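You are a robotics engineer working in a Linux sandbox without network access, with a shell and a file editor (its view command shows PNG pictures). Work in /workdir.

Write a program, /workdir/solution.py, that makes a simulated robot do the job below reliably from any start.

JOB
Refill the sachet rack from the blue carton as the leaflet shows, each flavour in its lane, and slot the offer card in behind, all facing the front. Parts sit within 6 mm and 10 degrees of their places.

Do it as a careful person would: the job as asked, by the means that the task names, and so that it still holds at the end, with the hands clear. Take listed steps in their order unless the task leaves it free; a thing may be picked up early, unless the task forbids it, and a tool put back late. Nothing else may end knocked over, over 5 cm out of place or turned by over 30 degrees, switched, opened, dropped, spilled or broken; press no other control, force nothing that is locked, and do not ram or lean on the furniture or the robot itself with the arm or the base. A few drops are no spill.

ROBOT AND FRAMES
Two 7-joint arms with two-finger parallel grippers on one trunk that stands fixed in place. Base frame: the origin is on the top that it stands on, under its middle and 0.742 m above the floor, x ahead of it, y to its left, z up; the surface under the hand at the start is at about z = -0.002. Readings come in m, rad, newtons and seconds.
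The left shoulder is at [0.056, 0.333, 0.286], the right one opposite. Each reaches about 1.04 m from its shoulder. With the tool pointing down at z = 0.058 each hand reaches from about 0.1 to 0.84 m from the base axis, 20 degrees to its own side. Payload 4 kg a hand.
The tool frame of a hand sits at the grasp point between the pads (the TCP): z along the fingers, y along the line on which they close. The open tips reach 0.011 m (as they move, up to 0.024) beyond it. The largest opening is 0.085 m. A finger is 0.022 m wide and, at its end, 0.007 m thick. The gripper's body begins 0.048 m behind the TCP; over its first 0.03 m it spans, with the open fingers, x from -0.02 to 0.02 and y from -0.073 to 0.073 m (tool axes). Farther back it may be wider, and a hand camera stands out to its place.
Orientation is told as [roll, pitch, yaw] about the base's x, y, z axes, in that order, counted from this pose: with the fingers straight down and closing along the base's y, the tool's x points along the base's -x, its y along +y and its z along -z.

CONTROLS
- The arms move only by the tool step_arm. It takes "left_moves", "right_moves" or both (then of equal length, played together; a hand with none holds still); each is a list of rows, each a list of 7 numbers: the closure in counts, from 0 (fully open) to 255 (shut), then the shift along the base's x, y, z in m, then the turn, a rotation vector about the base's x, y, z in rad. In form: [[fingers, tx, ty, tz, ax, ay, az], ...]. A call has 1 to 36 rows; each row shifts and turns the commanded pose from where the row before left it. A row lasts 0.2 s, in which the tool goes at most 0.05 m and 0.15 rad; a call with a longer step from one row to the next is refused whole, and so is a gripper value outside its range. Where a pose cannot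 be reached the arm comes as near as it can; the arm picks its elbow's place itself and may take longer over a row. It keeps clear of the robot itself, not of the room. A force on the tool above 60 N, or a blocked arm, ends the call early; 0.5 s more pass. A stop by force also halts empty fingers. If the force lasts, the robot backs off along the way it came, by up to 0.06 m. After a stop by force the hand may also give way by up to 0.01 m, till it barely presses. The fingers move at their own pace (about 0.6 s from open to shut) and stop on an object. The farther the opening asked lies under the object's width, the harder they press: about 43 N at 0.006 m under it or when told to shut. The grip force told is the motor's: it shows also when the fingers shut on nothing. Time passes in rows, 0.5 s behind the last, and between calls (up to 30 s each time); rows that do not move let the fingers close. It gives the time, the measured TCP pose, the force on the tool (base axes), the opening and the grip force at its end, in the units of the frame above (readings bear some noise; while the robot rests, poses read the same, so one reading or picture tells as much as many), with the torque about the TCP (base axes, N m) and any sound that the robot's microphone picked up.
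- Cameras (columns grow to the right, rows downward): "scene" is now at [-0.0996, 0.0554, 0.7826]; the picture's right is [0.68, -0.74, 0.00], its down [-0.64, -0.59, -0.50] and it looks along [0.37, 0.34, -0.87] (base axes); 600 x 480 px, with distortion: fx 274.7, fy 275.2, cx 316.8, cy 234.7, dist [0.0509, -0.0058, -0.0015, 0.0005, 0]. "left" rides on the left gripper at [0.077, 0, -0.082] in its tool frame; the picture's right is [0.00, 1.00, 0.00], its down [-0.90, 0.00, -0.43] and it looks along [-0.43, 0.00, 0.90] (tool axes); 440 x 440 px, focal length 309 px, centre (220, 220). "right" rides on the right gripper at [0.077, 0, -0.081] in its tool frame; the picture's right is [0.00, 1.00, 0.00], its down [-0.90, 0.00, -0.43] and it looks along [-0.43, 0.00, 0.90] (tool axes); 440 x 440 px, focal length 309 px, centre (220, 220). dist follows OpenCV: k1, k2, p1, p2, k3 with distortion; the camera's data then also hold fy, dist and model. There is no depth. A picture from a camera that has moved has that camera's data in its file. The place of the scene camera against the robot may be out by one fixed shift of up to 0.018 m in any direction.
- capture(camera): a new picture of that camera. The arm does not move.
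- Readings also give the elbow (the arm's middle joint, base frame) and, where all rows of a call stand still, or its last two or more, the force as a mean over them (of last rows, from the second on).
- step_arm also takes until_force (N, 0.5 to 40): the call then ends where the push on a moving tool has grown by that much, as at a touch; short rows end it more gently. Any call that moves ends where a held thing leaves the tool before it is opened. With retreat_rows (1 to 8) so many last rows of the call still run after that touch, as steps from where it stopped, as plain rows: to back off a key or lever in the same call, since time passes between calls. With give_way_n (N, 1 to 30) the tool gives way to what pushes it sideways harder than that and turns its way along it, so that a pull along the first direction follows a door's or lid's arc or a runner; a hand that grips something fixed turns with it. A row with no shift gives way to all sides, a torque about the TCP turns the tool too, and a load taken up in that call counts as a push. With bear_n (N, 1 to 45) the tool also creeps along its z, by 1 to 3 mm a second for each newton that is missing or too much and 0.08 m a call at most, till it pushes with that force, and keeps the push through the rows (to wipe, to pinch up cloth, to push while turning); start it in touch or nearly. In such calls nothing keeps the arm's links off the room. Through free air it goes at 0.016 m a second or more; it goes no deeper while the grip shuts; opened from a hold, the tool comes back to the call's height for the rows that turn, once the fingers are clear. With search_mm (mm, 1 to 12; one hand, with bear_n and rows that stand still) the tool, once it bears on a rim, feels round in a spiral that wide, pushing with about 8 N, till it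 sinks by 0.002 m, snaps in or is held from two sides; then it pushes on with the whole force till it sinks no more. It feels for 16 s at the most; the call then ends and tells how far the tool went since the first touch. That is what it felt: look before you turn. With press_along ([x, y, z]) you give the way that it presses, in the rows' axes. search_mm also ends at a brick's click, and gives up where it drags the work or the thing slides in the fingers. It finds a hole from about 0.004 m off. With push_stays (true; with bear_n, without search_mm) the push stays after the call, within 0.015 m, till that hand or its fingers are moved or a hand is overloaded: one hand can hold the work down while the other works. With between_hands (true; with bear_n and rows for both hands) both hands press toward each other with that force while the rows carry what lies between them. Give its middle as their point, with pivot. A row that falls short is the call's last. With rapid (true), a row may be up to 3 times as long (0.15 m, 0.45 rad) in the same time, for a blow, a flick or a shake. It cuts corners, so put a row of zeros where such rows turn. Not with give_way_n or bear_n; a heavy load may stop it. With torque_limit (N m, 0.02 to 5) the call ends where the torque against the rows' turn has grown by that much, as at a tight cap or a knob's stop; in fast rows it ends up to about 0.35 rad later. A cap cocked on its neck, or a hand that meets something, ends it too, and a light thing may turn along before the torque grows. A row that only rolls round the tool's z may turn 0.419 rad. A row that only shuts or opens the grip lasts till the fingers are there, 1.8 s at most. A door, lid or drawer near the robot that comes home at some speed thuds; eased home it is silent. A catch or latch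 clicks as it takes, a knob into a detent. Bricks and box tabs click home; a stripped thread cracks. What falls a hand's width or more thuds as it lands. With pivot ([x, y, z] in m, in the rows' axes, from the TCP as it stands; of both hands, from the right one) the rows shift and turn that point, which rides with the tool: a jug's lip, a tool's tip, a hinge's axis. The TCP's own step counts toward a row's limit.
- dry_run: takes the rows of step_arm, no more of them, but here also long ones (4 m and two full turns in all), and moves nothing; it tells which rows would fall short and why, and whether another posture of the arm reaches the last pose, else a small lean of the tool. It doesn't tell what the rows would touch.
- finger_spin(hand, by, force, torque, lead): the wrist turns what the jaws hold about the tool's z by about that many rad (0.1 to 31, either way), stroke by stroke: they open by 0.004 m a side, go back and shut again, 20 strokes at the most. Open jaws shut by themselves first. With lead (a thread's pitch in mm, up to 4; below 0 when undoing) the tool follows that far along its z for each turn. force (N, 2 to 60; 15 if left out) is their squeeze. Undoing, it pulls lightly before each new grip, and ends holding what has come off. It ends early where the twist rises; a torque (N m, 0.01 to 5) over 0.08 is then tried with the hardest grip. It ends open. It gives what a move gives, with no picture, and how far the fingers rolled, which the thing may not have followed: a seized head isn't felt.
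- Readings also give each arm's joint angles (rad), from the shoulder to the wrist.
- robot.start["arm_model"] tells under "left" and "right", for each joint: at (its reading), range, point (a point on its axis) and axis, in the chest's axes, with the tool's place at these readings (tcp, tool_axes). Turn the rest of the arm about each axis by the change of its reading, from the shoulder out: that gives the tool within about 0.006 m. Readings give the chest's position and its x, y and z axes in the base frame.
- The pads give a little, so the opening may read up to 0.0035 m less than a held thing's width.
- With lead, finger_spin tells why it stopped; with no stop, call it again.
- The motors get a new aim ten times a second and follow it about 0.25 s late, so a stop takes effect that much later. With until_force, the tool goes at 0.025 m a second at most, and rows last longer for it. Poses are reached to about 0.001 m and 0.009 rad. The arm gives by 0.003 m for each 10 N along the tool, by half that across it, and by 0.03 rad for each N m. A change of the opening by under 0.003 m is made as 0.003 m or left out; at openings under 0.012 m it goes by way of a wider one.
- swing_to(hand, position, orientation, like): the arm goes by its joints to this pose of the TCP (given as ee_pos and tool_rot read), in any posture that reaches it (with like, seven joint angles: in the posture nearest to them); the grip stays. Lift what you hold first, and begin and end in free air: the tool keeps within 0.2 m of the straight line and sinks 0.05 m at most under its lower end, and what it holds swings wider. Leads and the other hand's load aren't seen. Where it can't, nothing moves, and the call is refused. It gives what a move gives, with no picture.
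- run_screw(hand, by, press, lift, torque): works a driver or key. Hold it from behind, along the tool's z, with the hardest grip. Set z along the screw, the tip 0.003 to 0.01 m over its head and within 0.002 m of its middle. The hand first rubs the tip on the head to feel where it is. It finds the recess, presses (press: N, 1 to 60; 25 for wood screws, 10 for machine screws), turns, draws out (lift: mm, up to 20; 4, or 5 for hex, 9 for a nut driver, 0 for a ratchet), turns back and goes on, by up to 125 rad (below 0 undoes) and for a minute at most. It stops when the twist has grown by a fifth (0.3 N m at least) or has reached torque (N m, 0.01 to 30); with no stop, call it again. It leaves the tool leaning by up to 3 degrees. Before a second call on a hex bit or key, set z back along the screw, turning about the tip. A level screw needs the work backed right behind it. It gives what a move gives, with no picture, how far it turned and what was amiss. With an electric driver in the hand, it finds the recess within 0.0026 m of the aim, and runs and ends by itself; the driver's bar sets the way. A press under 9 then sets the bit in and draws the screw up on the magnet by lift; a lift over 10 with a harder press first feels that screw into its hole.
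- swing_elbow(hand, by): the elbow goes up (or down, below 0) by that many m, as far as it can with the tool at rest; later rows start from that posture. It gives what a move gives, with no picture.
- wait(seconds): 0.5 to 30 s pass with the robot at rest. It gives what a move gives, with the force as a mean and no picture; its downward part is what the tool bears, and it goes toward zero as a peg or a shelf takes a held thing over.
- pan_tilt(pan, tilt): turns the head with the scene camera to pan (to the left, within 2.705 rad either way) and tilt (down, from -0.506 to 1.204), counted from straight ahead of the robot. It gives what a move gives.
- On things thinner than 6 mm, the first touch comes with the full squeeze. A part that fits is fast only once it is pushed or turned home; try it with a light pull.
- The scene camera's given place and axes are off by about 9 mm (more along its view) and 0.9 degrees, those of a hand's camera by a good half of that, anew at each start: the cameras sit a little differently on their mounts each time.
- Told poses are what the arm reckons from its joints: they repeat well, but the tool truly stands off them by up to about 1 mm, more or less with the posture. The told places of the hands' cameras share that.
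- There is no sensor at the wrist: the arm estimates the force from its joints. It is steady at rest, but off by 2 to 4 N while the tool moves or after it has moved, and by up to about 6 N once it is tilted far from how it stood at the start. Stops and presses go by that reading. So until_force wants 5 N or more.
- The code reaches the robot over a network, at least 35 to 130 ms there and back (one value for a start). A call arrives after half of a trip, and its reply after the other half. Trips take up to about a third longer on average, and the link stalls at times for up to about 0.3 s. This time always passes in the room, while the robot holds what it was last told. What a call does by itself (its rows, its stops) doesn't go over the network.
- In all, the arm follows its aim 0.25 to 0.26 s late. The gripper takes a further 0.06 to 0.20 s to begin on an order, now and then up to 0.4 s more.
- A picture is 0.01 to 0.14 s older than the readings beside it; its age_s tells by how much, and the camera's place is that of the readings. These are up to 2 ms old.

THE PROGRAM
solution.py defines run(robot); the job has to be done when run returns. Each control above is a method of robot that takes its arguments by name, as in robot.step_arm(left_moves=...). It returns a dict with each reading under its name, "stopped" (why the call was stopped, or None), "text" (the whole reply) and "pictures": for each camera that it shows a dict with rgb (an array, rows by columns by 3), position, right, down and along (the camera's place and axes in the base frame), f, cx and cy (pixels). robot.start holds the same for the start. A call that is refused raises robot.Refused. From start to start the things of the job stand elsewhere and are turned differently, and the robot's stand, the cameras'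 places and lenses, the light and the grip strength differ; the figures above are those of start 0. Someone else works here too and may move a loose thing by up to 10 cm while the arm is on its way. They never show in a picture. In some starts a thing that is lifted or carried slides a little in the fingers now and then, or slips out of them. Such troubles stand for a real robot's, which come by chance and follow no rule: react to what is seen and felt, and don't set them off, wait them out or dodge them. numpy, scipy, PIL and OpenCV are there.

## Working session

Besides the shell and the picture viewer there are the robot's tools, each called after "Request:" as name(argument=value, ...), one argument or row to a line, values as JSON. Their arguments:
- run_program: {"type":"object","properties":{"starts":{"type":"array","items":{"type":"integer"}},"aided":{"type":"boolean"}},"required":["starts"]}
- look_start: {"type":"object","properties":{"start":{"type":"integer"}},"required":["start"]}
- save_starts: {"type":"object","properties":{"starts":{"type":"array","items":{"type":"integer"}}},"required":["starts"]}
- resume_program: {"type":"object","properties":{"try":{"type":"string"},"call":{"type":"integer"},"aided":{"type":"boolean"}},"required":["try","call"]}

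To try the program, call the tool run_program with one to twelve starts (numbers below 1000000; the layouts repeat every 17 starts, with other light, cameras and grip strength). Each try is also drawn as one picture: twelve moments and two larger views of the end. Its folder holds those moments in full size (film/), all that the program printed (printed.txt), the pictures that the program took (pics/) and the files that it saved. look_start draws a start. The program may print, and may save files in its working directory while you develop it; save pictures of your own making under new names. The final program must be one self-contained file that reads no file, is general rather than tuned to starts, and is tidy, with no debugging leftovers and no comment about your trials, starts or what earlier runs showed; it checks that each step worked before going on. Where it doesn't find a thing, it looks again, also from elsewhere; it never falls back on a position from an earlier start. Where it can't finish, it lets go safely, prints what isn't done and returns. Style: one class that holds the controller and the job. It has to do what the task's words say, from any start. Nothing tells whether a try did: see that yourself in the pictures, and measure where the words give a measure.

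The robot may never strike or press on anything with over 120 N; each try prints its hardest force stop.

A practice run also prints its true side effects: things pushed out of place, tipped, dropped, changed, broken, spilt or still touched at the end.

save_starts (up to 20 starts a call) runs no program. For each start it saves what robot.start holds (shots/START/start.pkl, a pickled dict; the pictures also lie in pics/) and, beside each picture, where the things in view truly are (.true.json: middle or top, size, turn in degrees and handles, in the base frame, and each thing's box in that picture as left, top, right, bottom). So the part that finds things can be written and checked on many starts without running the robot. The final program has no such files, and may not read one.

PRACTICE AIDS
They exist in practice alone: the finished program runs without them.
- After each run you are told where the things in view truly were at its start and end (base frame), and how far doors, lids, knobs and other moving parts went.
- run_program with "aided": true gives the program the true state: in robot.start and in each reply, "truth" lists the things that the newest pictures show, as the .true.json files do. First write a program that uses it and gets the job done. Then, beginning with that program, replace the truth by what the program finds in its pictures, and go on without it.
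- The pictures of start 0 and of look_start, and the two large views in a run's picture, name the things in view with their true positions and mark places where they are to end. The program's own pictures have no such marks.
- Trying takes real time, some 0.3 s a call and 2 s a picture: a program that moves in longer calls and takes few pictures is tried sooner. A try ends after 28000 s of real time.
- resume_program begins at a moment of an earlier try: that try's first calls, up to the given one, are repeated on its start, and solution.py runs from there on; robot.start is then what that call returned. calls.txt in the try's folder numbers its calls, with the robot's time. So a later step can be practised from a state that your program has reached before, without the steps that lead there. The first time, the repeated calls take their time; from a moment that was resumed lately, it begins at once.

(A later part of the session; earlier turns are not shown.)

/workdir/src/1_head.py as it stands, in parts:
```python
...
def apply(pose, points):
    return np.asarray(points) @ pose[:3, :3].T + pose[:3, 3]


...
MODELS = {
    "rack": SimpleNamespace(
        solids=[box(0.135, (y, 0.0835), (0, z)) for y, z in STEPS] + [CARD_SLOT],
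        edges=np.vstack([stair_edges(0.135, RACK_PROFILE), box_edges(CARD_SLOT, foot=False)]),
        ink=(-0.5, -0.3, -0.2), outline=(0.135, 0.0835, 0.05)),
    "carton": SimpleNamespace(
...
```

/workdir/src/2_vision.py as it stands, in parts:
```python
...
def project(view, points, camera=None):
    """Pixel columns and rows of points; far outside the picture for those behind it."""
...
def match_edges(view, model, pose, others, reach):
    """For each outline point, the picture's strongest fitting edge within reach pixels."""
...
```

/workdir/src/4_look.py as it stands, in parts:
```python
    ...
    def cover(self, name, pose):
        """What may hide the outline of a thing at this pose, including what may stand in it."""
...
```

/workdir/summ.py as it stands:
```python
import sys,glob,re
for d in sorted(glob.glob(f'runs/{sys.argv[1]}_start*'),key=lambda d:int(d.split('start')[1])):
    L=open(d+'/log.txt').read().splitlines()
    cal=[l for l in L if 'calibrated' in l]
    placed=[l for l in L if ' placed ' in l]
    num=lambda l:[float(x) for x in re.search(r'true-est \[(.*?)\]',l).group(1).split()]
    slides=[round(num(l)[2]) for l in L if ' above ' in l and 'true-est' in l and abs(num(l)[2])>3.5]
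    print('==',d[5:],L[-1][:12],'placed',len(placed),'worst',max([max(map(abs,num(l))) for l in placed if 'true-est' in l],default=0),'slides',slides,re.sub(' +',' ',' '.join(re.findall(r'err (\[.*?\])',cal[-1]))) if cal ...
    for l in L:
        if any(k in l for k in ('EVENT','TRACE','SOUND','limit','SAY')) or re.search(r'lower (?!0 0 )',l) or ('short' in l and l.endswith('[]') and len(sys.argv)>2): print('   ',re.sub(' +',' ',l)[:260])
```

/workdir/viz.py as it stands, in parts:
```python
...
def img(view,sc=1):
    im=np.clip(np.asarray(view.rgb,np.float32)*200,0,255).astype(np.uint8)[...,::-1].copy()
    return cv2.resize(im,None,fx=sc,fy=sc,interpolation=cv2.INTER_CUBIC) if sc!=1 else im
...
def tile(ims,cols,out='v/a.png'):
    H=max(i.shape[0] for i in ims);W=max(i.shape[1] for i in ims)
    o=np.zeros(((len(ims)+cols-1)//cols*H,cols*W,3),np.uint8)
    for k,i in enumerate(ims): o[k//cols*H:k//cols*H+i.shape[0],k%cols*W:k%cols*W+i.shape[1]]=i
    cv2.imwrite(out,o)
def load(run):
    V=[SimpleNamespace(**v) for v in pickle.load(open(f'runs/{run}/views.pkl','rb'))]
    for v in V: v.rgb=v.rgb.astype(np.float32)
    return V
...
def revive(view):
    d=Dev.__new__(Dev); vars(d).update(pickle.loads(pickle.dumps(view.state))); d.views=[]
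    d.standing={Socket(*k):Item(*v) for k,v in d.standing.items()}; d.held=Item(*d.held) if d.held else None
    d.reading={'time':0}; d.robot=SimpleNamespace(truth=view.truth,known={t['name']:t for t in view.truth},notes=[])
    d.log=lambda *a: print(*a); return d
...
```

Request:
run_program(
  starts=[4,5,29,30,31,32,33,34],
  aided=true,
)

```text
start 4: the program ran to its end; ended at 329 s after 204 calls; force stops 0; side effects: none; picture: runs/015_start4/film.png
truly, at the start (base frame, m): sachet rack middle [0.322, 0.37, 0.055], turned -131.0 degrees; corn cracker sachet middle [0.497, 0.66, 0.059], turned -140.0 degrees; lime biscuit sachet middle [0.431, 0.605, 0.059], turned -140.0 degrees; sea salt cracker sachet middle [0.522, 0.629, 0.059], turned 40.0 degrees; lime biscuit sachet middle [0.548, 0.599, 0.059], turned -140.0 degrees; corn cracker sachet middle [0.482, 0.544, 0.059], turned 40.0 degrees; sea salt cracker sachet middle [0.507, 0.513, 0.059], turned -140.0 degrees; sea salt cracker sachet middle [0.599, 0.537, 0.059], turned -140.0 degrees; corn cracker sachet middle [0.533, 0.482, 0.059], turned -140.0 degrees; lime biscuit sachet middle [0.625, 0.506, 0.059], turned 40.0 degrees; offer card middle [0.079, 0.193, 0.1], turned -149.0 degrees; sachet rack leaflet middle [0.515, 0.065, 0.126], turned -149.0 degrees; plum cracker sachet middle [0.456, 0.574, 0.059], turned -140.0 degrees; plum cracker sachet middle [0.573, 0.568, 0.059], turned -140.0 degrees; blue refill carton middle [0.528, 0.556, 0.025], turned -140.0 degrees; card holder middle [0.078, 0.195, 0.009], turned -149.0 degrees
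truly, at the end (base frame, m): sachet rack middle [0.322, 0.37, 0.055], turned -131.0 degrees; corn cracker sachet middle [0.312, 0.379, 0.105], turned -131.0 degrees; lime biscuit sachet middle [0.335, 0.474, 0.085], turned -131.0 degrees; sea salt cracker sachet middle [0.289, 0.284, 0.125], turned -131.0 degrees; lime biscuit sachet middle [0.369, 0.444, 0.105], turned -131.0 degrees; corn cracker sachet middle [0.347, 0.349, 0.125], turned -131.0 degrees; sea salt cracker sachet middle [0.22, 0.342, 0.085], turned -131.0 degrees; sea salt cracker sachet middle [0.254, 0.313, 0.105], turned -131.0 degrees; corn cracker sachet middle [0.278, 0.408, 0.085], turned -131.0 degrees; lime biscuit sachet middle [0.404, 0.415, 0.125], turned -131.0 degrees; offer card middle [0.379, 0.32, 0.164], turned -131.0 degrees; plum cracker sachet middle [0.456, 0.574, 0.059], turned -140.0 degrees; sachet rack leaflet middle [0.515, 0.065, 0.126], turned -149.0 degrees; blue refill carton middle [0.528, 0.556, 0.025], turned -140.0 degrees; plum cracker sachet middle [0.573, 0.568, 0.059], turned -140.0 degrees

start 5: the program ran to its end; ended at 363 s after 228 calls; force stops 0; side effects: none; picture: runs/015_start5/film.png
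truly, at the start (base frame, m): sachet rack middle [0.33, 0.409, 0.055], turned -130.0 degrees; corn cracker sachet middle [0.386, 0.731, 0.059], turned -125.0 degrees; lime biscuit sachet middle [0.337, 0.66, 0.059], turned -125.0 degrees; sea salt cracker sachet middle [0.419, 0.708, 0.059], turned 55.0 degrees; lime biscuit sachet middle [0.452, 0.685, 0.059], turned -125.0 degrees; corn cracker sachet middle [0.403, 0.614, 0.059], turned 55.0 degrees; sea salt cracker sachet middle [0.436, 0.591, 0.059], turned -125.0 degrees; sea salt cracker sachet middle [0.518, 0.639, 0.059], turned -125.0 degrees; corn cracker sachet middle [0.469, 0.569, 0.059], turned -125.0 degrees; lime biscuit sachet middle [0.551, 0.616, 0.059], turned 55.0 degrees; offer card middle [0.091, 0.161, 0.1], turned -111.0 degrees; sachet rack leaflet middle [0.537, 0.112, 0.126], turned -110.0 degrees; plum cracker sachet middle [0.37, 0.637, 0.059], turned -125.0 degrees; plum cracker sachet middle [0.485, 0.662, 0.059], turned -125.0 degrees; blue refill carton middle [0.444, 0.638, 0.025], turned -125.0 degrees
truly, at the end (base frame, m): sachet rack middle [0.33, 0.409, 0.055], turned -130.0 degrees; corn cracker sachet middle [0.32, 0.418, 0.105], turned -130.0 degrees; lime biscuit sachet middle [0.341, 0.513, 0.085], turned -130.0 degrees; sea salt cracker sachet middle [0.301, 0.322, 0.125], turned -130.0 degrees; lime biscuit sachet middle [0.375, 0.485, 0.105], turned -130.0 degrees; corn cracker sachet middle [0.356, 0.388, 0.125], turned -130.0 degrees; sea salt cracker sachet middle [0.229, 0.378, 0.085], turned -130.0 degrees; sea salt cracker sachet middle [0.264, 0.35, 0.105], turned -130.0 degrees; corn cracker sachet middle [0.285, 0.446, 0.085], turned -130.0 degrees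; lime biscuit sachet middle [0.411, 0.456, 0.125], turned -130.0 degrees; offer card middle [0.385, 0.363, 0.164], turned -130.0 degrees; plum cracker sachet middle [0.37, 0.637, 0.059], turned -125.0 degrees; sachet rack leaflet middle [0.537, 0.112, 0.126], turned -110.0 degrees; plum cracker sachet middle [0.485, 0.662, 0.059], turned -125.0 degrees; blue refill carton middle [0.444, 0.638, 0.025], turned -125.0 degrees

start 29: the program ran to its end; ended at 330 s after 205 calls; force stops 0; side effects: none; picture: runs/015_start29/film.png
truly, at the start (base frame, m): sachet rack middle [0.336, 0.339, 0.06], turned -134.0 degrees; corn cracker sachet middle [0.558, 0.612, 0.065], turned -147.0 degrees; lime biscuit sachet middle [0.486, 0.565, 0.065], turned -147.0 degrees; sea salt cracker sachet middle [0.58, 0.578, 0.065], turned 33.0 degrees; lime biscuit sachet middle [0.602, 0.545, 0.065], turned -147.0 degrees; corn cracker sachet middle [0.53, 0.498, 0.065], turned 33.0 degrees; sea salt cracker sachet middle [0.552, 0.465, 0.065], turned -147.0 degrees; sea salt cracker sachet middle [0.645, 0.478, 0.065], turned -147.0 degrees; corn cracker sachet middle [0.573, 0.431, 0.065], turned -147.0 degrees; lime biscuit sachet middle [0.667, 0.444, 0.065], turned 33.0 degrees; offer card middle [0.075, 0.177, 0.105], turned -145.0 degrees; plum cracker sachet middle [0.508, 0.532, 0.065], turned -147.0 degrees; blue refill carton middle [0.577, 0.505, 0.03], turned -147.0 degrees; plum cracker sachet middle [0.624, 0.511, 0.065], turned -147.0 degrees; sachet rack leaflet middle [0.598, 0.077, 0.132], turned -153.0 degrees
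truly, at the end (base frame, m): sachet rack middle [0.336, 0.339, 0.06], turned -134.0 degrees; corn cracker sachet middle [0.328, 0.349, 0.111], turned -134.0 degrees; lime biscuit sachet middle [0.355, 0.441, 0.091], turned -134.0 degrees; sea salt cracker sachet middle [0.3, 0.254, 0.131], turned -134.0 degrees; lime biscuit sachet middle [0.387, 0.411, 0.111], turned -134.0 degrees; corn cracker sachet middle [0.36, 0.317, 0.131], turned -134.0 degrees; sea salt cracker sachet middle [0.233, 0.315, 0.091], turned -134.0 degrees; sea salt cracker sachet middle [0.266, 0.285, 0.111], turned -134.0 degrees; corn cracker sachet middle [0.294, 0.379, 0.091], turned -134.0 degrees; lime biscuit sachet middle [0.421, 0.379, 0.131], turned -134.0 degrees; offer card middle [0.39, 0.288, 0.169], turned -134.0 degrees; plum cracker sachet middle [0.508, 0.532, 0.065], turned -147.0 degrees; sachet rack leaflet middle [0.598, 0.077, 0.132], turned -153.0 degrees; blue refill carton middle [0.577, 0.505, 0.03], turned -147.0 degrees; plum cracker sachet middle [0.624, 0.512, 0.065], turned -147.0 degrees

start 30: the program ran to its end; ended at 330 s after 206 calls; force stops 0; side effects: none; picture: runs/015_start30/film.png
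truly, at the start (base frame, m): sachet rack middle [0.394, 0.296, 0.055], turned -139.0 degrees; corn cracker sachet middle [0.567, 0.601, 0.059], turned -147.0 degrees; lime biscuit sachet middle [0.495, 0.554, 0.059], turned -147.0 degrees; sea salt cracker sachet middle [0.589, 0.568, 0.059], turned 33.0 degrees; lime biscuit sachet middle [0.611, 0.534, 0.059], turned -147.0 degrees; corn cracker sachet middle [0.538, 0.487, 0.059], turned 33.0 degrees; sea salt cracker sachet middle [0.56, 0.454, 0.059], turned -147.0 degrees; sea salt cracker sachet middle [0.654, 0.467, 0.059], turned -147.0 degrees; corn cracker sachet middle [0.582, 0.42, 0.059], turned -147.0 degrees; lime biscuit sachet middle [0.676, 0.434, 0.059], turned 33.0 degrees; offer card middle [0.136, 0.183, 0.1], turned -158.0 degrees; sachet rack leaflet middle [0.555, 0.076, 0.126], turned -147.0 degrees; plum cracker sachet middle [0.517, 0.521, 0.059], turned -147.0 degrees; plum cracker sachet middle [0.632, 0.501, 0.059], turned -147.0 degrees; blue refill carton middle [0.585, 0.494, 0.025], turned -147.0 degrees; card holder middle [0.136, 0.184, 0.009], turned -158.0 degrees
truly, at the end (base frame, m): sachet rack middle [0.394, 0.296, 0.055], turned -139.0 degrees; corn cracker sachet middle [0.385, 0.305, 0.105], turned -139.0 degrees; lime biscuit sachet middle [0.42, 0.397, 0.085], turned -139.0 degrees; sea salt cracker sachet middle [0.351, 0.214, 0.125], turned -139.0 degrees; lime biscuit sachet middle [0.451, 0.363, 0.105], turned -139.0 degrees; corn cracker sachet middle [0.416, 0.271, 0.125], turned -139.0 degrees; sea salt cracker sachet middle [0.29, 0.282, 0.085], turned -138.0 degrees; sea salt cracker sachet middle [0.319, 0.248, 0.105], turned -139.0 degrees;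 corn cracker sachet middle [0.355, 0.339, 0.085], turned -138.0 degrees; lime biscuit sachet middle [0.687, 0.442, 0.08], turned 29.0 degrees; offer card middle [0.444, 0.238, 0.164], turned -139.0 degrees; sachet rack leaflet middle [0.555, 0.076, 0.126], turned -147.0 degrees; plum cracker sachet middle [0.517, 0.521, 0.059], turned -147.0 degrees; plum cracker sachet middle [0.632, 0.501, 0.059], turned -147.0 degrees; blue refill carton middle [0.586, 0.494, 0.025], turned -147.0 degrees
Skipping a place: a lime slipped away.
Not done: the left sachet of the back row.

start 31: the program ran to its end; ended at 464 s after 264 calls; force stops 1, the hardest at 60 N; side effects: none; picture: runs/015_start31/film.png
truly, at the start (base frame, m): sachet rack middle [0.362, 0.332, 0.056], turned -143.0 degrees; corn cracker sachet middle [0.511, 0.667, 0.06], turned -140.0 degrees; lime biscuit sachet middle [0.445, 0.612, 0.06], turned -140.0 degrees; sea salt cracker sachet middle [0.537, 0.636, 0.06], turned 40.0 degrees; lime biscuit sachet middle [0.562, 0.606, 0.06], turned -140.0 degrees; corn cracker sachet middle [0.496, 0.55, 0.06], turned 40.0 degrees; sea salt cracker sachet middle [0.522, 0.52, 0.06], turned -140.0 degrees; sea salt cracker sachet middle [0.614, 0.544, 0.06], turned -140.0 degrees; corn cracker sachet middle [0.548, 0.489, 0.06], turned -140.0 degrees; lime biscuit sachet middle [0.639, 0.513, 0.06], turned 40.0 degrees; offer card middle [0.085, 0.16, 0.101], turned -171.0 degrees; plum cracker sachet middle [0.471, 0.581, 0.06], turned -140.0 degrees; sachet rack leaflet middle [0.583, 0.116, 0.127], turned -135.0 degrees; plum cracker sachet middle [0.588, 0.575, 0.06], turned -140.0 degrees; blue refill carton middle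 [0.542, 0.563, 0.026], turned -140.0 degrees
truly, at the end (base frame, m): sachet rack middle [0.362, 0.332, 0.056], turned -143.0 degrees; corn cracker sachet middle [0.354, 0.343, 0.106], turned -143.0 degrees; lime biscuit sachet middle [0.396, 0.43, 0.086], turned -143.0 degrees; sea salt cracker sachet middle [0.313, 0.253, 0.126], turned -143.0 degrees; lime biscuit sachet middle [0.423, 0.394, 0.106], turned -143.0 degrees; corn cracker sachet middle [0.382, 0.305, 0.126], turned -143.0 degrees; sea salt cracker sachet middle [0.257, 0.325, 0.086], turned -143.0 degrees; sea salt cracker sachet middle [0.284, 0.289, 0.106], turned -143.0 degrees; corn cracker sachet middle [0.326, 0.378, 0.086], turned -143.0 degrees; lime biscuit sachet middle [0.452, 0.358, 0.126], turned -143.0 degrees; offer card middle [0.335, 0.394, 0.177], turned 37.0 degrees; plum cracker sachet middle [0.471, 0.581, 0.06], turned -140.0 degrees; plum cracker sachet middle [0.588, 0.575, 0.06], turned -140.0 degrees; blue refill carton middle [0.542, 0.563, 0.026], turned -140.0 degrees
Skipping a place: a card slipped away.
Not done: the offer card.

start 32: the program ran to its end; ended at 355 s after 222 calls; force stops 0; side effects: none; picture: runs/015_start32/film.png
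truly, at the start (base frame, m): sachet rack middle [0.359, 0.352, 0.058], turned -128.0 degrees; corn cracker sachet middle [0.48, 0.709, 0.063], turned -135.0 degrees; lime biscuit sachet middle [0.42, 0.648, 0.063], turned -135.0 degrees; sea salt cracker sachet middle [0.509, 0.681, 0.063], turned 45.0 degrees; lime biscuit sachet middle [0.537, 0.653, 0.063], turned -135.0 degrees; corn cracker sachet middle [0.477, 0.591, 0.063], turned 45.0 degrees; sea salt cracker sachet middle [0.506, 0.563, 0.063], turned -135.0 degrees; sea salt cracker sachet middle [0.594, 0.597, 0.063], turned -135.0 degrees; corn cracker sachet middle [0.534, 0.535, 0.063], turned -135.0 degrees; lime biscuit sachet middle [0.623, 0.569, 0.063], turned 45.0 degrees; offer card middle [0.112, 0.221, 0.103], turned -139.0 degrees; plum cracker sachet middle [0.449, 0.62, 0.063], turned -135.0 degrees; plum cracker sachet middle [0.566, 0.625, 0.063], turned -135.0 degrees; blue refill carton middle [0.521, 0.608, 0.028], turned -135.0 degrees; sachet rack leaflet middle [0.634, 0.169, 0.13], turned -122.0 degrees
truly, at the end (base frame, m): sachet rack middle [0.359, 0.352, 0.058], turned -128.0 degrees; corn cracker sachet middle [0.348, 0.36, 0.109], turned -128.0 degrees; lime biscuit sachet middle [0.365, 0.455, 0.089], turned -128.0 degrees; sea salt cracker sachet middle [0.331, 0.264, 0.129], turned -128.0 degrees; lime biscuit sachet middle [0.402, 0.429, 0.109], turned -128.0 degrees; corn cracker sachet middle [0.386, 0.333, 0.129], turned -128.0 degrees; sea salt cracker sachet middle [0.259, 0.317, 0.089], turned -128.0 degrees; sea salt cracker sachet middle [0.295, 0.291, 0.109], turned -128.0 degrees; corn cracker sachet middle [0.314, 0.387, 0.089], turned -128.0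 degrees; lime biscuit sachet middle [0.439, 0.402, 0.129], turned -128.0 degrees; offer card middle [0.417, 0.307, 0.167], turned -128.0 degrees; card holder middle [0.115, 0.218, 0.012], turned -139.0 degrees; sachet rack leaflet middle [0.634, 0.169, 0.13], turned -122.0 degrees
Skipping a place: a card slipped away.
Not done: the offer card.

start 33: the program ran to its end; ended at 347 s after 208 calls; force stops 0; side effects: none; picture: runs/015_start33/film.png
truly, at the start (base frame, m): sachet rack middle [0.303, 0.397, 0.055], turned -117.0 degrees; corn cracker sachet middle [0.398, 0.716, 0.06], turned -127.0 degrees; lime biscuit sachet middle [0.346, 0.648, 0.06], turned -127.0 degrees; sea salt cracker sachet middle [0.43, 0.692, 0.06], turned 53.0 degrees; lime biscuit sachet middle [0.462, 0.668, 0.06], turned -127.0 degrees; corn cracker sachet middle [0.41, 0.599, 0.06], turned 53.0 degrees; sea salt cracker sachet middle [0.442, 0.575, 0.06], turned -127.0 degrees; sea salt cracker sachet middle [0.526, 0.619, 0.06], turned -127.0 degrees; corn cracker sachet middle [0.474, 0.551, 0.06], turned -127.0 degrees; lime biscuit sachet middle [0.558, 0.595, 0.06], turned 53.0 degrees; offer card middle [0.128, 0.161, 0.1], turned -123.0 degrees; plum cracker sachet middle [0.378, 0.623, 0.06], turned -127.0 degrees; plum cracker sachet middle [0.494, 0.644, 0.06], turned -127.0 degrees; blue refill carton middle [0.452, 0.621, 0.025], turned -127.0 degrees; card holder middle [0.126, 0.162, 0.009], turned -123.0 degrees; sachet rack leaflet middle [0.651, 0.259, 0.127], turned -141.0 degrees
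truly, at the end (base frame, m): sachet rack middle [0.303, 0.397, 0.055], turned -117.0 degrees; corn cracker sachet middle [0.291, 0.402, 0.106], turned -117.0 degrees; lime biscuit sachet middle [0.291, 0.501, 0.086], turned -117.0 degrees; sea salt cracker sachet middle [0.294, 0.305, 0.126], turned -117.0 degrees; lime biscuit sachet middle [0.331, 0.48, 0.106], turned -117.0 degrees; corn cracker sachet middle [0.333, 0.383, 0.126], turned -117.0 degrees; sea salt cracker sachet middle [0.211, 0.345, 0.086], turned -117.0 degrees; sea salt cracker sachet middle [0.251, 0.326, 0.106], turned -117.0 degrees; corn cracker sachet middle [0.251, 0.422, 0.086], turned -117.0 degrees; lime biscuit sachet middle [0.372, 0.46, 0.126], turned -117.0 degrees; offer card middle [0.371, 0.362, 0.164], turned -117.0 degrees; plum cracker sachet middle [0.378, 0.623, 0.06], turned -127.0 degrees; sachet rack leaflet middle [0.651, 0.259, 0.127], turned -141.0 degrees; plum cracker sachet middle [0.494, 0.644, 0.06], turned -127.0 degrees; blue refill carton middle [0.452, 0.621, 0.025], turned -127.0 degrees

start 34: the program ran to its end; ended at 331 s after 203 calls; force stops 0; side effects: none; picture: runs/015_start34/film.png
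truly, at the start (base frame, m): sachet rack middle [0.339, 0.402, 0.059], turned -123.0 degrees; corn cracker sachet middle [0.417, 0.717, 0.063], turned -129.0 degrees; lime biscuit sachet middle [0.363, 0.65, 0.063], turned -129.0 degrees; sea salt cracker sachet middle [0.448, 0.692, 0.063], turned 51.0 degrees; lime biscuit sachet middle [0.48, 0.667, 0.063], turned -129.0 degrees; corn cracker sachet middle [0.426, 0.6, 0.063], turned 51.0 degrees; sea salt cracker sachet middle [0.457, 0.575, 0.063], turned -129.0 degrees; sea salt cracker sachet middle [0.542, 0.617, 0.063], turned -129.0 degrees; corn cracker sachet middle [0.488, 0.55, 0.063], turned -129.0 degrees; lime biscuit sachet middle [0.573, 0.592, 0.063], turned 51.0 degrees; offer card middle [0.124, 0.149, 0.104], turned -133.0 degrees; plum cracker sachet middle [0.395, 0.625, 0.063], turned -129.0 degrees; plum cracker sachet middle [0.511, 0.642, 0.063], turned -129.0 degrees; blue refill carton middle [0.468, 0.621, 0.029], turned -129.0 degrees; sachet rack leaflet middle [0.596, 0.181, 0.13], turned -124.0 degrees; card holder middle [0.123, 0.15, 0.013], turned -133.0 degrees
truly, at the end (base frame, m): sachet rack middle [0.339, 0.402, 0.059], turned -123.0 degrees; corn cracker sachet middle [0.328, 0.408, 0.109], turned -123.0 degrees; lime biscuit sachet middle [0.337, 0.506, 0.089], turned -122.0 degrees; sea salt cracker sachet middle [0.321, 0.311, 0.129], turned -123.0 degrees; lime biscuit sachet middle [0.374, 0.483, 0.109], turned -123.0 degrees; corn cracker sachet middle [0.367, 0.385, 0.129], turned -123.0 degrees; sea salt cracker sachet middle [0.244, 0.36, 0.089], turned -122.0 degrees; sea salt cracker sachet middle [0.281, 0.335, 0.109], turned -123.0 degrees; corn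 cracker sachet middle [0.29, 0.432, 0.089], turned -123.0 degrees; lime biscuit sachet middle [0.413, 0.458, 0.129], turned -123.0 degrees; offer card middle [0.403, 0.36, 0.168], turned -123.0 degrees; sachet rack leaflet middle [0.596, 0.181, 0.13], turned -124.0 degrees; plum cracker sachet middle [0.395, 0.625, 0.063], turned -129.0 degrees; plum cracker sachet middle [0.511, 0.642, 0.063], turned -129.0 degrees; blue refill carton middle [0.468, 0.621, 0.029], turned -129.0 degrees
```

```bash
cd /workdir && python3 summ.py 015 s | cut -c1-200; grep -h -E "\] card" runs/015_*/log.txt | sed 's/  */ /g' | cut -c1-150; tail -n 42 runs/015_start31/log.txt | sed 's/  */ /g' | cut -c1-170
```

```text
== 015_start4 [329 v49] EN placed 9 worst 1.7 slides [-6] [ 0.3 0.2 -1.7] [ 0.3 0.9 -1.7] cal 1
== 015_start5 [363 v55] EN placed 9 worst 2.0 slides [] [-0.2 -0.4 -1.9] [-0.6 -0.6 -1.9] cal 1
    [282 v37] EVENT track carton 0.66 0.24 [ 0.2 -0.1 0. ] err [-0.4 -0.8 -1.9] yaw 0.29
    [295 v43] EVENT track carton 0.66 0.24 [ 0.2 -0.2 0. ] err [-0.4 -0.8 -1.9] yaw 0.28
== 015_start29 [330 v49] EN placed 9 worst 1.6 slides [] [-0. 0.2 -0.4] [-0.2 -0.4 -0.4] cal 1
== 015_start30 [330 v52] EN placed 8 worst 1.3 slides [-5, -4, -5] [ 0.5 0.1 -1.8] [-0.9 0.4 -1.8] cal 1
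    [122 v19] EVENT lost [-0.303 0.084 0.255]
    [133 v24] EVENT strays lime [('lime biscuit sachet', array([-0.317, 0.087, 0.088]), 52)]
    [133 v24] SAY a lime slipped away
== 015_start31 [464 v70] EN placed 9 worst 1.6 slides [] [ 0.4 0. -2.1] [-0.5 -0. -2.1] cal 1
    [328 v46] EVENT track rack 0.1 0.0 [ 0. -0.1 0. ] err [ 0.4 -0.1 -2.1] yaw 0.02
    [409 v62] EVENT track rack 0.05 0.0 [-0.6 0. 0. ] err [ 2.7 -3. -2.1] yaw -0.04
    [463 v70] EVENT strays card []
    [463 v70] SAY a card slipped away
== 015_start32 [355 v54] EN placed 9 worst 3.1 slides [] [1. 0.4 0.7] [-0.2 1. 0.7] cal 1
    [305 v43] short [-0.006 0.016 0. ] [-0.01 -0.02 0. ] [0.403, -0.503, -0.339, 2.196, -0.162, 1.45, -1.391] []
     EVENT moved card holder [0.111, 0.223, 0.012] -139.0 -> [0.114, 0.219, 0.012] -139.0
    [354 v54] EVENT strays card []
    [354 v54] SAY a card slipped away
== 015_start33 [347 v49] EN placed 9 worst 2.0 slides [-4, -6] [-0.7 0.1 -1.5] [-1.2 -1. -1.5] cal 1
== 015_start34 [331 v49] EN placed 9 worst 1.6 slides [-5, -6, -6] [-0.2 -0.7 -1. ] [-0.7 -1. -1. ] cal 1
     EVENT moved card holder [0.123, 0.15, 0.013] -133.0 -> [0.125, 0.148, 0.013] -133.0
[302 v44] card offe true-est [-0.6 0.6 -0.9] yaw -0.5 tilt 1 [0.66, 0.93, 0.86] [28.58 0.08 0.76] [-0.3 2.6 1.3]
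[330 v49] card offe true-est [1. 0.5 0.3] yaw -0.4 tilt 0 [0.66, 0.69, 0.59] [34.68 0.08 0.82] [-1.5 -0.5 0.1]
[300 v47] card offe true-est [ 0.2 -0.6 -0.4] yaw 0.4 tilt 1 [0.67, 0.77, 0.78] [45.34 0.13 0.83] [-0.1 2.3 2.1]
[330 v52] card offe true-est [ 0.8 0.2 -0.3] yaw -0.5 tilt 1 [0.78, 0.99, 0.95] [41.48 0.14 0.81] [-0.2 2.3 2.1]
[314 v44] card offe true-est [0.4 0.2 0.7] yaw -0.5 tilt 1 [0.69, 0.95, 0.9] [39.07 0.15 0.63] [-0.2 2.3 1.5]
[434 v65] card offe true-est [ 8.6 -3.2 14.2] yaw 0.8 tilt 3 [0.26, 0.16, 0.39] [24.36 0.08 1.06] [ 4.3 -1. -0.1]
[305 v44] card offe true-est [-0.2 -2.5 -1.5] yaw 0.3 tilt 1 [0.56, 0.61, 0.98] [55.16 0.08 0.77] [0.2 5.7 0.8]
[341 v49] card offe true-est [-0.7 -2.7 -1. ] yaw -1.0 tilt 1 [0.37, 0.47, 0.4] [53.79 0.08 0.85] [-0.5 1.7 0.5]
[314 v44] card offe true-est [ 0.3 0. -2.1] yaw -0.3 tilt 1 [0.68, 0.48, 0.85] [241.09 0.06 0.66] [-0.3 2. 3.6]
[347 v49] card offe true-est [1.1 0. 0.6] yaw -0.2 tilt 2 [0.73, 1.0, 0.89] [14.2 0.07 0.69] [0.3 2.4 0.9]
[303 v44] card offe true-est [ 1.6 -2.3 -0.6] yaw 0.1 tilt 1 [0.49, 0.76, 0.76] [30.5 0.11 0.7 ] [-1. 4.5 1.6]
[331 v49] card offe true-est [1.2 0.5 0.2] yaw -0.7 tilt 2 [0.73, 1.0, 1.0] [27.84 0.11 0.77] [0.2 2.7 0.8]
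[301 v44] card offe true-est [-0.4 -0.4 0.7] yaw 0.5 tilt 1 [0.71, 0.92, 0.84] [44.9 0.09 0.76] [-0. 2.2 1. ]
[329 v49] card offe true-est [ 0.3 -0.6 0.6] yaw 0.2 tilt 1 [0.75, 0.99, 0.96] [36.34 0.09 0.91] [-0.6 2.2 1.1]
[332 v50] card offe true-est [0.2 0.7 0.2] yaw -0.5 tilt 1 [0.71, 0.99, 0.78] [44.73 0.09 0.76] [-0.3 2.7 1.8]
[363 v55] card offe true-est [-0.6 -3.6 -0.7] yaw -0.2 tilt 2 [0.39, 0.79, 0.63] [42.72 0.09 0.82] [1.1 1.7 2.9]
[314 v44] card offe true-est [0.4 0.2 0.7] yaw -0.5 tilt 1 [0.69, 0.95, 0.9] [39.07 0.15 0.63] [-0.2 2.3 1.5]
[314 v44] grip 0.0 [-1. 0.]
[316 v45] track holder 1.0 1.0 [0. 0.7 0. ] err [ 0.2 0.2 -2.1] yaw 0.46
[322 v45] pinch 0.0027 36.0 offe true-est [ 0.5 -1.2 0.6] yaw -0.5 tilt 1
[328 v46] EVENT track rack 0.1 0.0 [ 0. -0.1 0. ] err [ 0.4 -0.1 -2.1] yaw 0.02
 STOP stopped in row 7 (left hand): the force on the tool passed i F [0.5, -0.7, 0.3]
[330 v46] short [ 0.001 -0. 0.026] [ 0. 0. -0.] [0.679, 0.127, 0.654, 1.1, -0.084, 1.934, -0.707] 
[333 v46] unwind [0.679, 0.127, 0.654, 1.1, -0.084, 1.934, -0.707] [0.0, 0.133, -0.19, 1.077, 0.026, 1.93, -0.829] [ 0.0003 0. -0.0002] [ 0.001 -0.002 -0. ] 0.0027
 STOP stopped in row 2 (left hand): the arm was blocked; the comma F [0.8, -0.1, -0.5]
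[334 v46] short [ 0.001 -0.001 0.02 ] [-0. 0. -0.] [0.002, 0.138, -0.188, 1.047, 0.028, 1.957, -0.829] 
[334 v47] spot rack 0.64 err [ 1.4 -2.2 -21. ] yaw 2.93
[340 v48] spot rack 0.0 
[340 v49] spot rack 0.59 err [473. 243. -20.7] yaw 37.29
[347 v50] spot rack 0.0 
[350 v51] spot rack 0.0 
[353 v52] spot rack 0.0 
[359 v52] unwind [0.049, 0.019, -0.649, 1.546, 0.007, 1.23, 0.002] [0.049, 0.021, -0.649, 1.545, 0.009, 1.232, -0.003] [ 0. -0.0001 -0.0001] [ 0.001 -0.003 -0.002] 0.0027
[360 v53] spot rack 0.0 
[369 v53] unwind [-0.742, -0.021, 0.644, 1.576, 0.019, 1.227, -0.01] [-0.742, -0.021, 0.646, 1.574, 0.017, 1.23, -0.009] [ 0.0002 -0.0003 0.0005] [-0.001 -0.002 0.001] 0.
[370 v54] spot rack 0.0 
[376 v54] short [-0.01 -0.006 0.004] [ 0.03 -0.01 -0.04] [-0.112, 0.031, -1.211, 1.567, 0.009, 1.196, -0.009] ['the left upper arm leant on something, up to 7 N', 'stops 
[376 v54] unwind [-0.112, 0.031, -1.211, 1.567, 0.009, 1.196, -0.009] [-0.112, 0.031, -1.211, 1.567, 0.009, 1.196, -0.009] [0. 0. 0.] [0. 0. 0.] 0.0035
[377 v54] short [-0.006 -0.002 0.002] [ 0.01 -0.01 -0.02] [-0.07, 0.065, -1.23, 1.543, 0.063, 1.22, -0.051] ['stops so far: 2, the hardest at 60 N']
[377 v55] spot rack 0.0 
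[382 v55] short [ 0.016 0.008 -0.005] [-0.03 -0.04 0.06] [-0.496, -0.38, -0.094, 1.813, -0.035, 1.389, 0.122] ['stops so far: 2, the hardest at 60 N']
[382 v56] spot rack 0.0 
[384 v57] spot rack 1.0 err [ 0.3 -0.6 -2.3] yaw 0.07
 STOP stopped in row 11 (left hand): the arm was blocked; the comm F [0.6, 0.0, 0.0]
[387 v57] short [ 0.001 -0.002 -0. ] [0. 0.01 0.01] [-0.248, 0.187, -0.557, 0.942, 0.108, 2.032, -0.892] 
[387 v58] spot rack 0.66 err [ 1. -3. -22.] yaw 2.79
[403 v61] located rack err [ 3.3 -3. -2.1] yaw -0.04
[409 v62] EVENT track rack 0.05 0.0 [-0.6 0. 0. ] err [ 2.7 -3. -2.1] yaw -0.04
[411 v62] above offe true-est [ 6. -0.7 0.1] yaw -0.2 tilt 5
 STOP stopped in row 13 (left hand): the force on the tool changed F [-0.2, 0.4, 0.1]
[414 v62] short [ 0. -0. -0.022] [-0. -0. -0.] [0.086, -0.049, 0.298, 2.044, 0.017, 1.148, 2.698] 
[414 v62] lower 0 0 0.0199 offe true-est [ 5.5 -1. 0.2] yaw -0.2 tilt 4
[433 v64] unwind [-1.833, -0.37, -1.133, 1.74, -0.339, 1.566, -3.06] [-2.054, -0.583, -1.049, 1.74, -0.499, 1.702, -2.773] [-0.0002 0.0004 0. ] [-0.003 -0.002 -0.001] 0.0
[434 v65] card offe true-est [ 8.6 -3.2 14.2] yaw 0.8 tilt 3 [0.26, 0.16, 0.39] [24.36 0.08 1.06] [ 4.3 -1. -0.1]
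[445 v65] unwind [-3.056, -0.501, -1.506, 1.749, -0.532, 1.836, -2.121] [-0.504, 0.108, 0.529, 1.787, -0.293, 1.59, -2.67] [ 0. -0.0003 -0.0001] [ 0.003 -0. -0.001] 0.085
[463 v70] EVENT strays card []
[463 v70] SAY a card slipped away
[464 v70] END cpu 13.3
```

```bash
cd /workdir && python3 - <<'E'
from viz import *
ims=[]
V=load('015_start31'); v=V[46]; d=revive(v); im=img(v)
m=match_edges(v,MODELS['rack'],d.things['rack'],d.cover('rack',d.things['rack']),2.5)
for p,f in zip(project(v,apply(d.things['rack'],m.points)),m.found): cv2.circle(im,tuple(p.astype(int)),1,(0,255,0) if f else (0,0,255),-1)
ims.append(im)
V=load('015_start30'); ims.append(img(V[21]))
V=load('015_start32')
for i in (42,43,44,47,48,49):
    im=img(V[i]); ims.append(im)
tile(ims,4)
E
```

```text
(no output)
```

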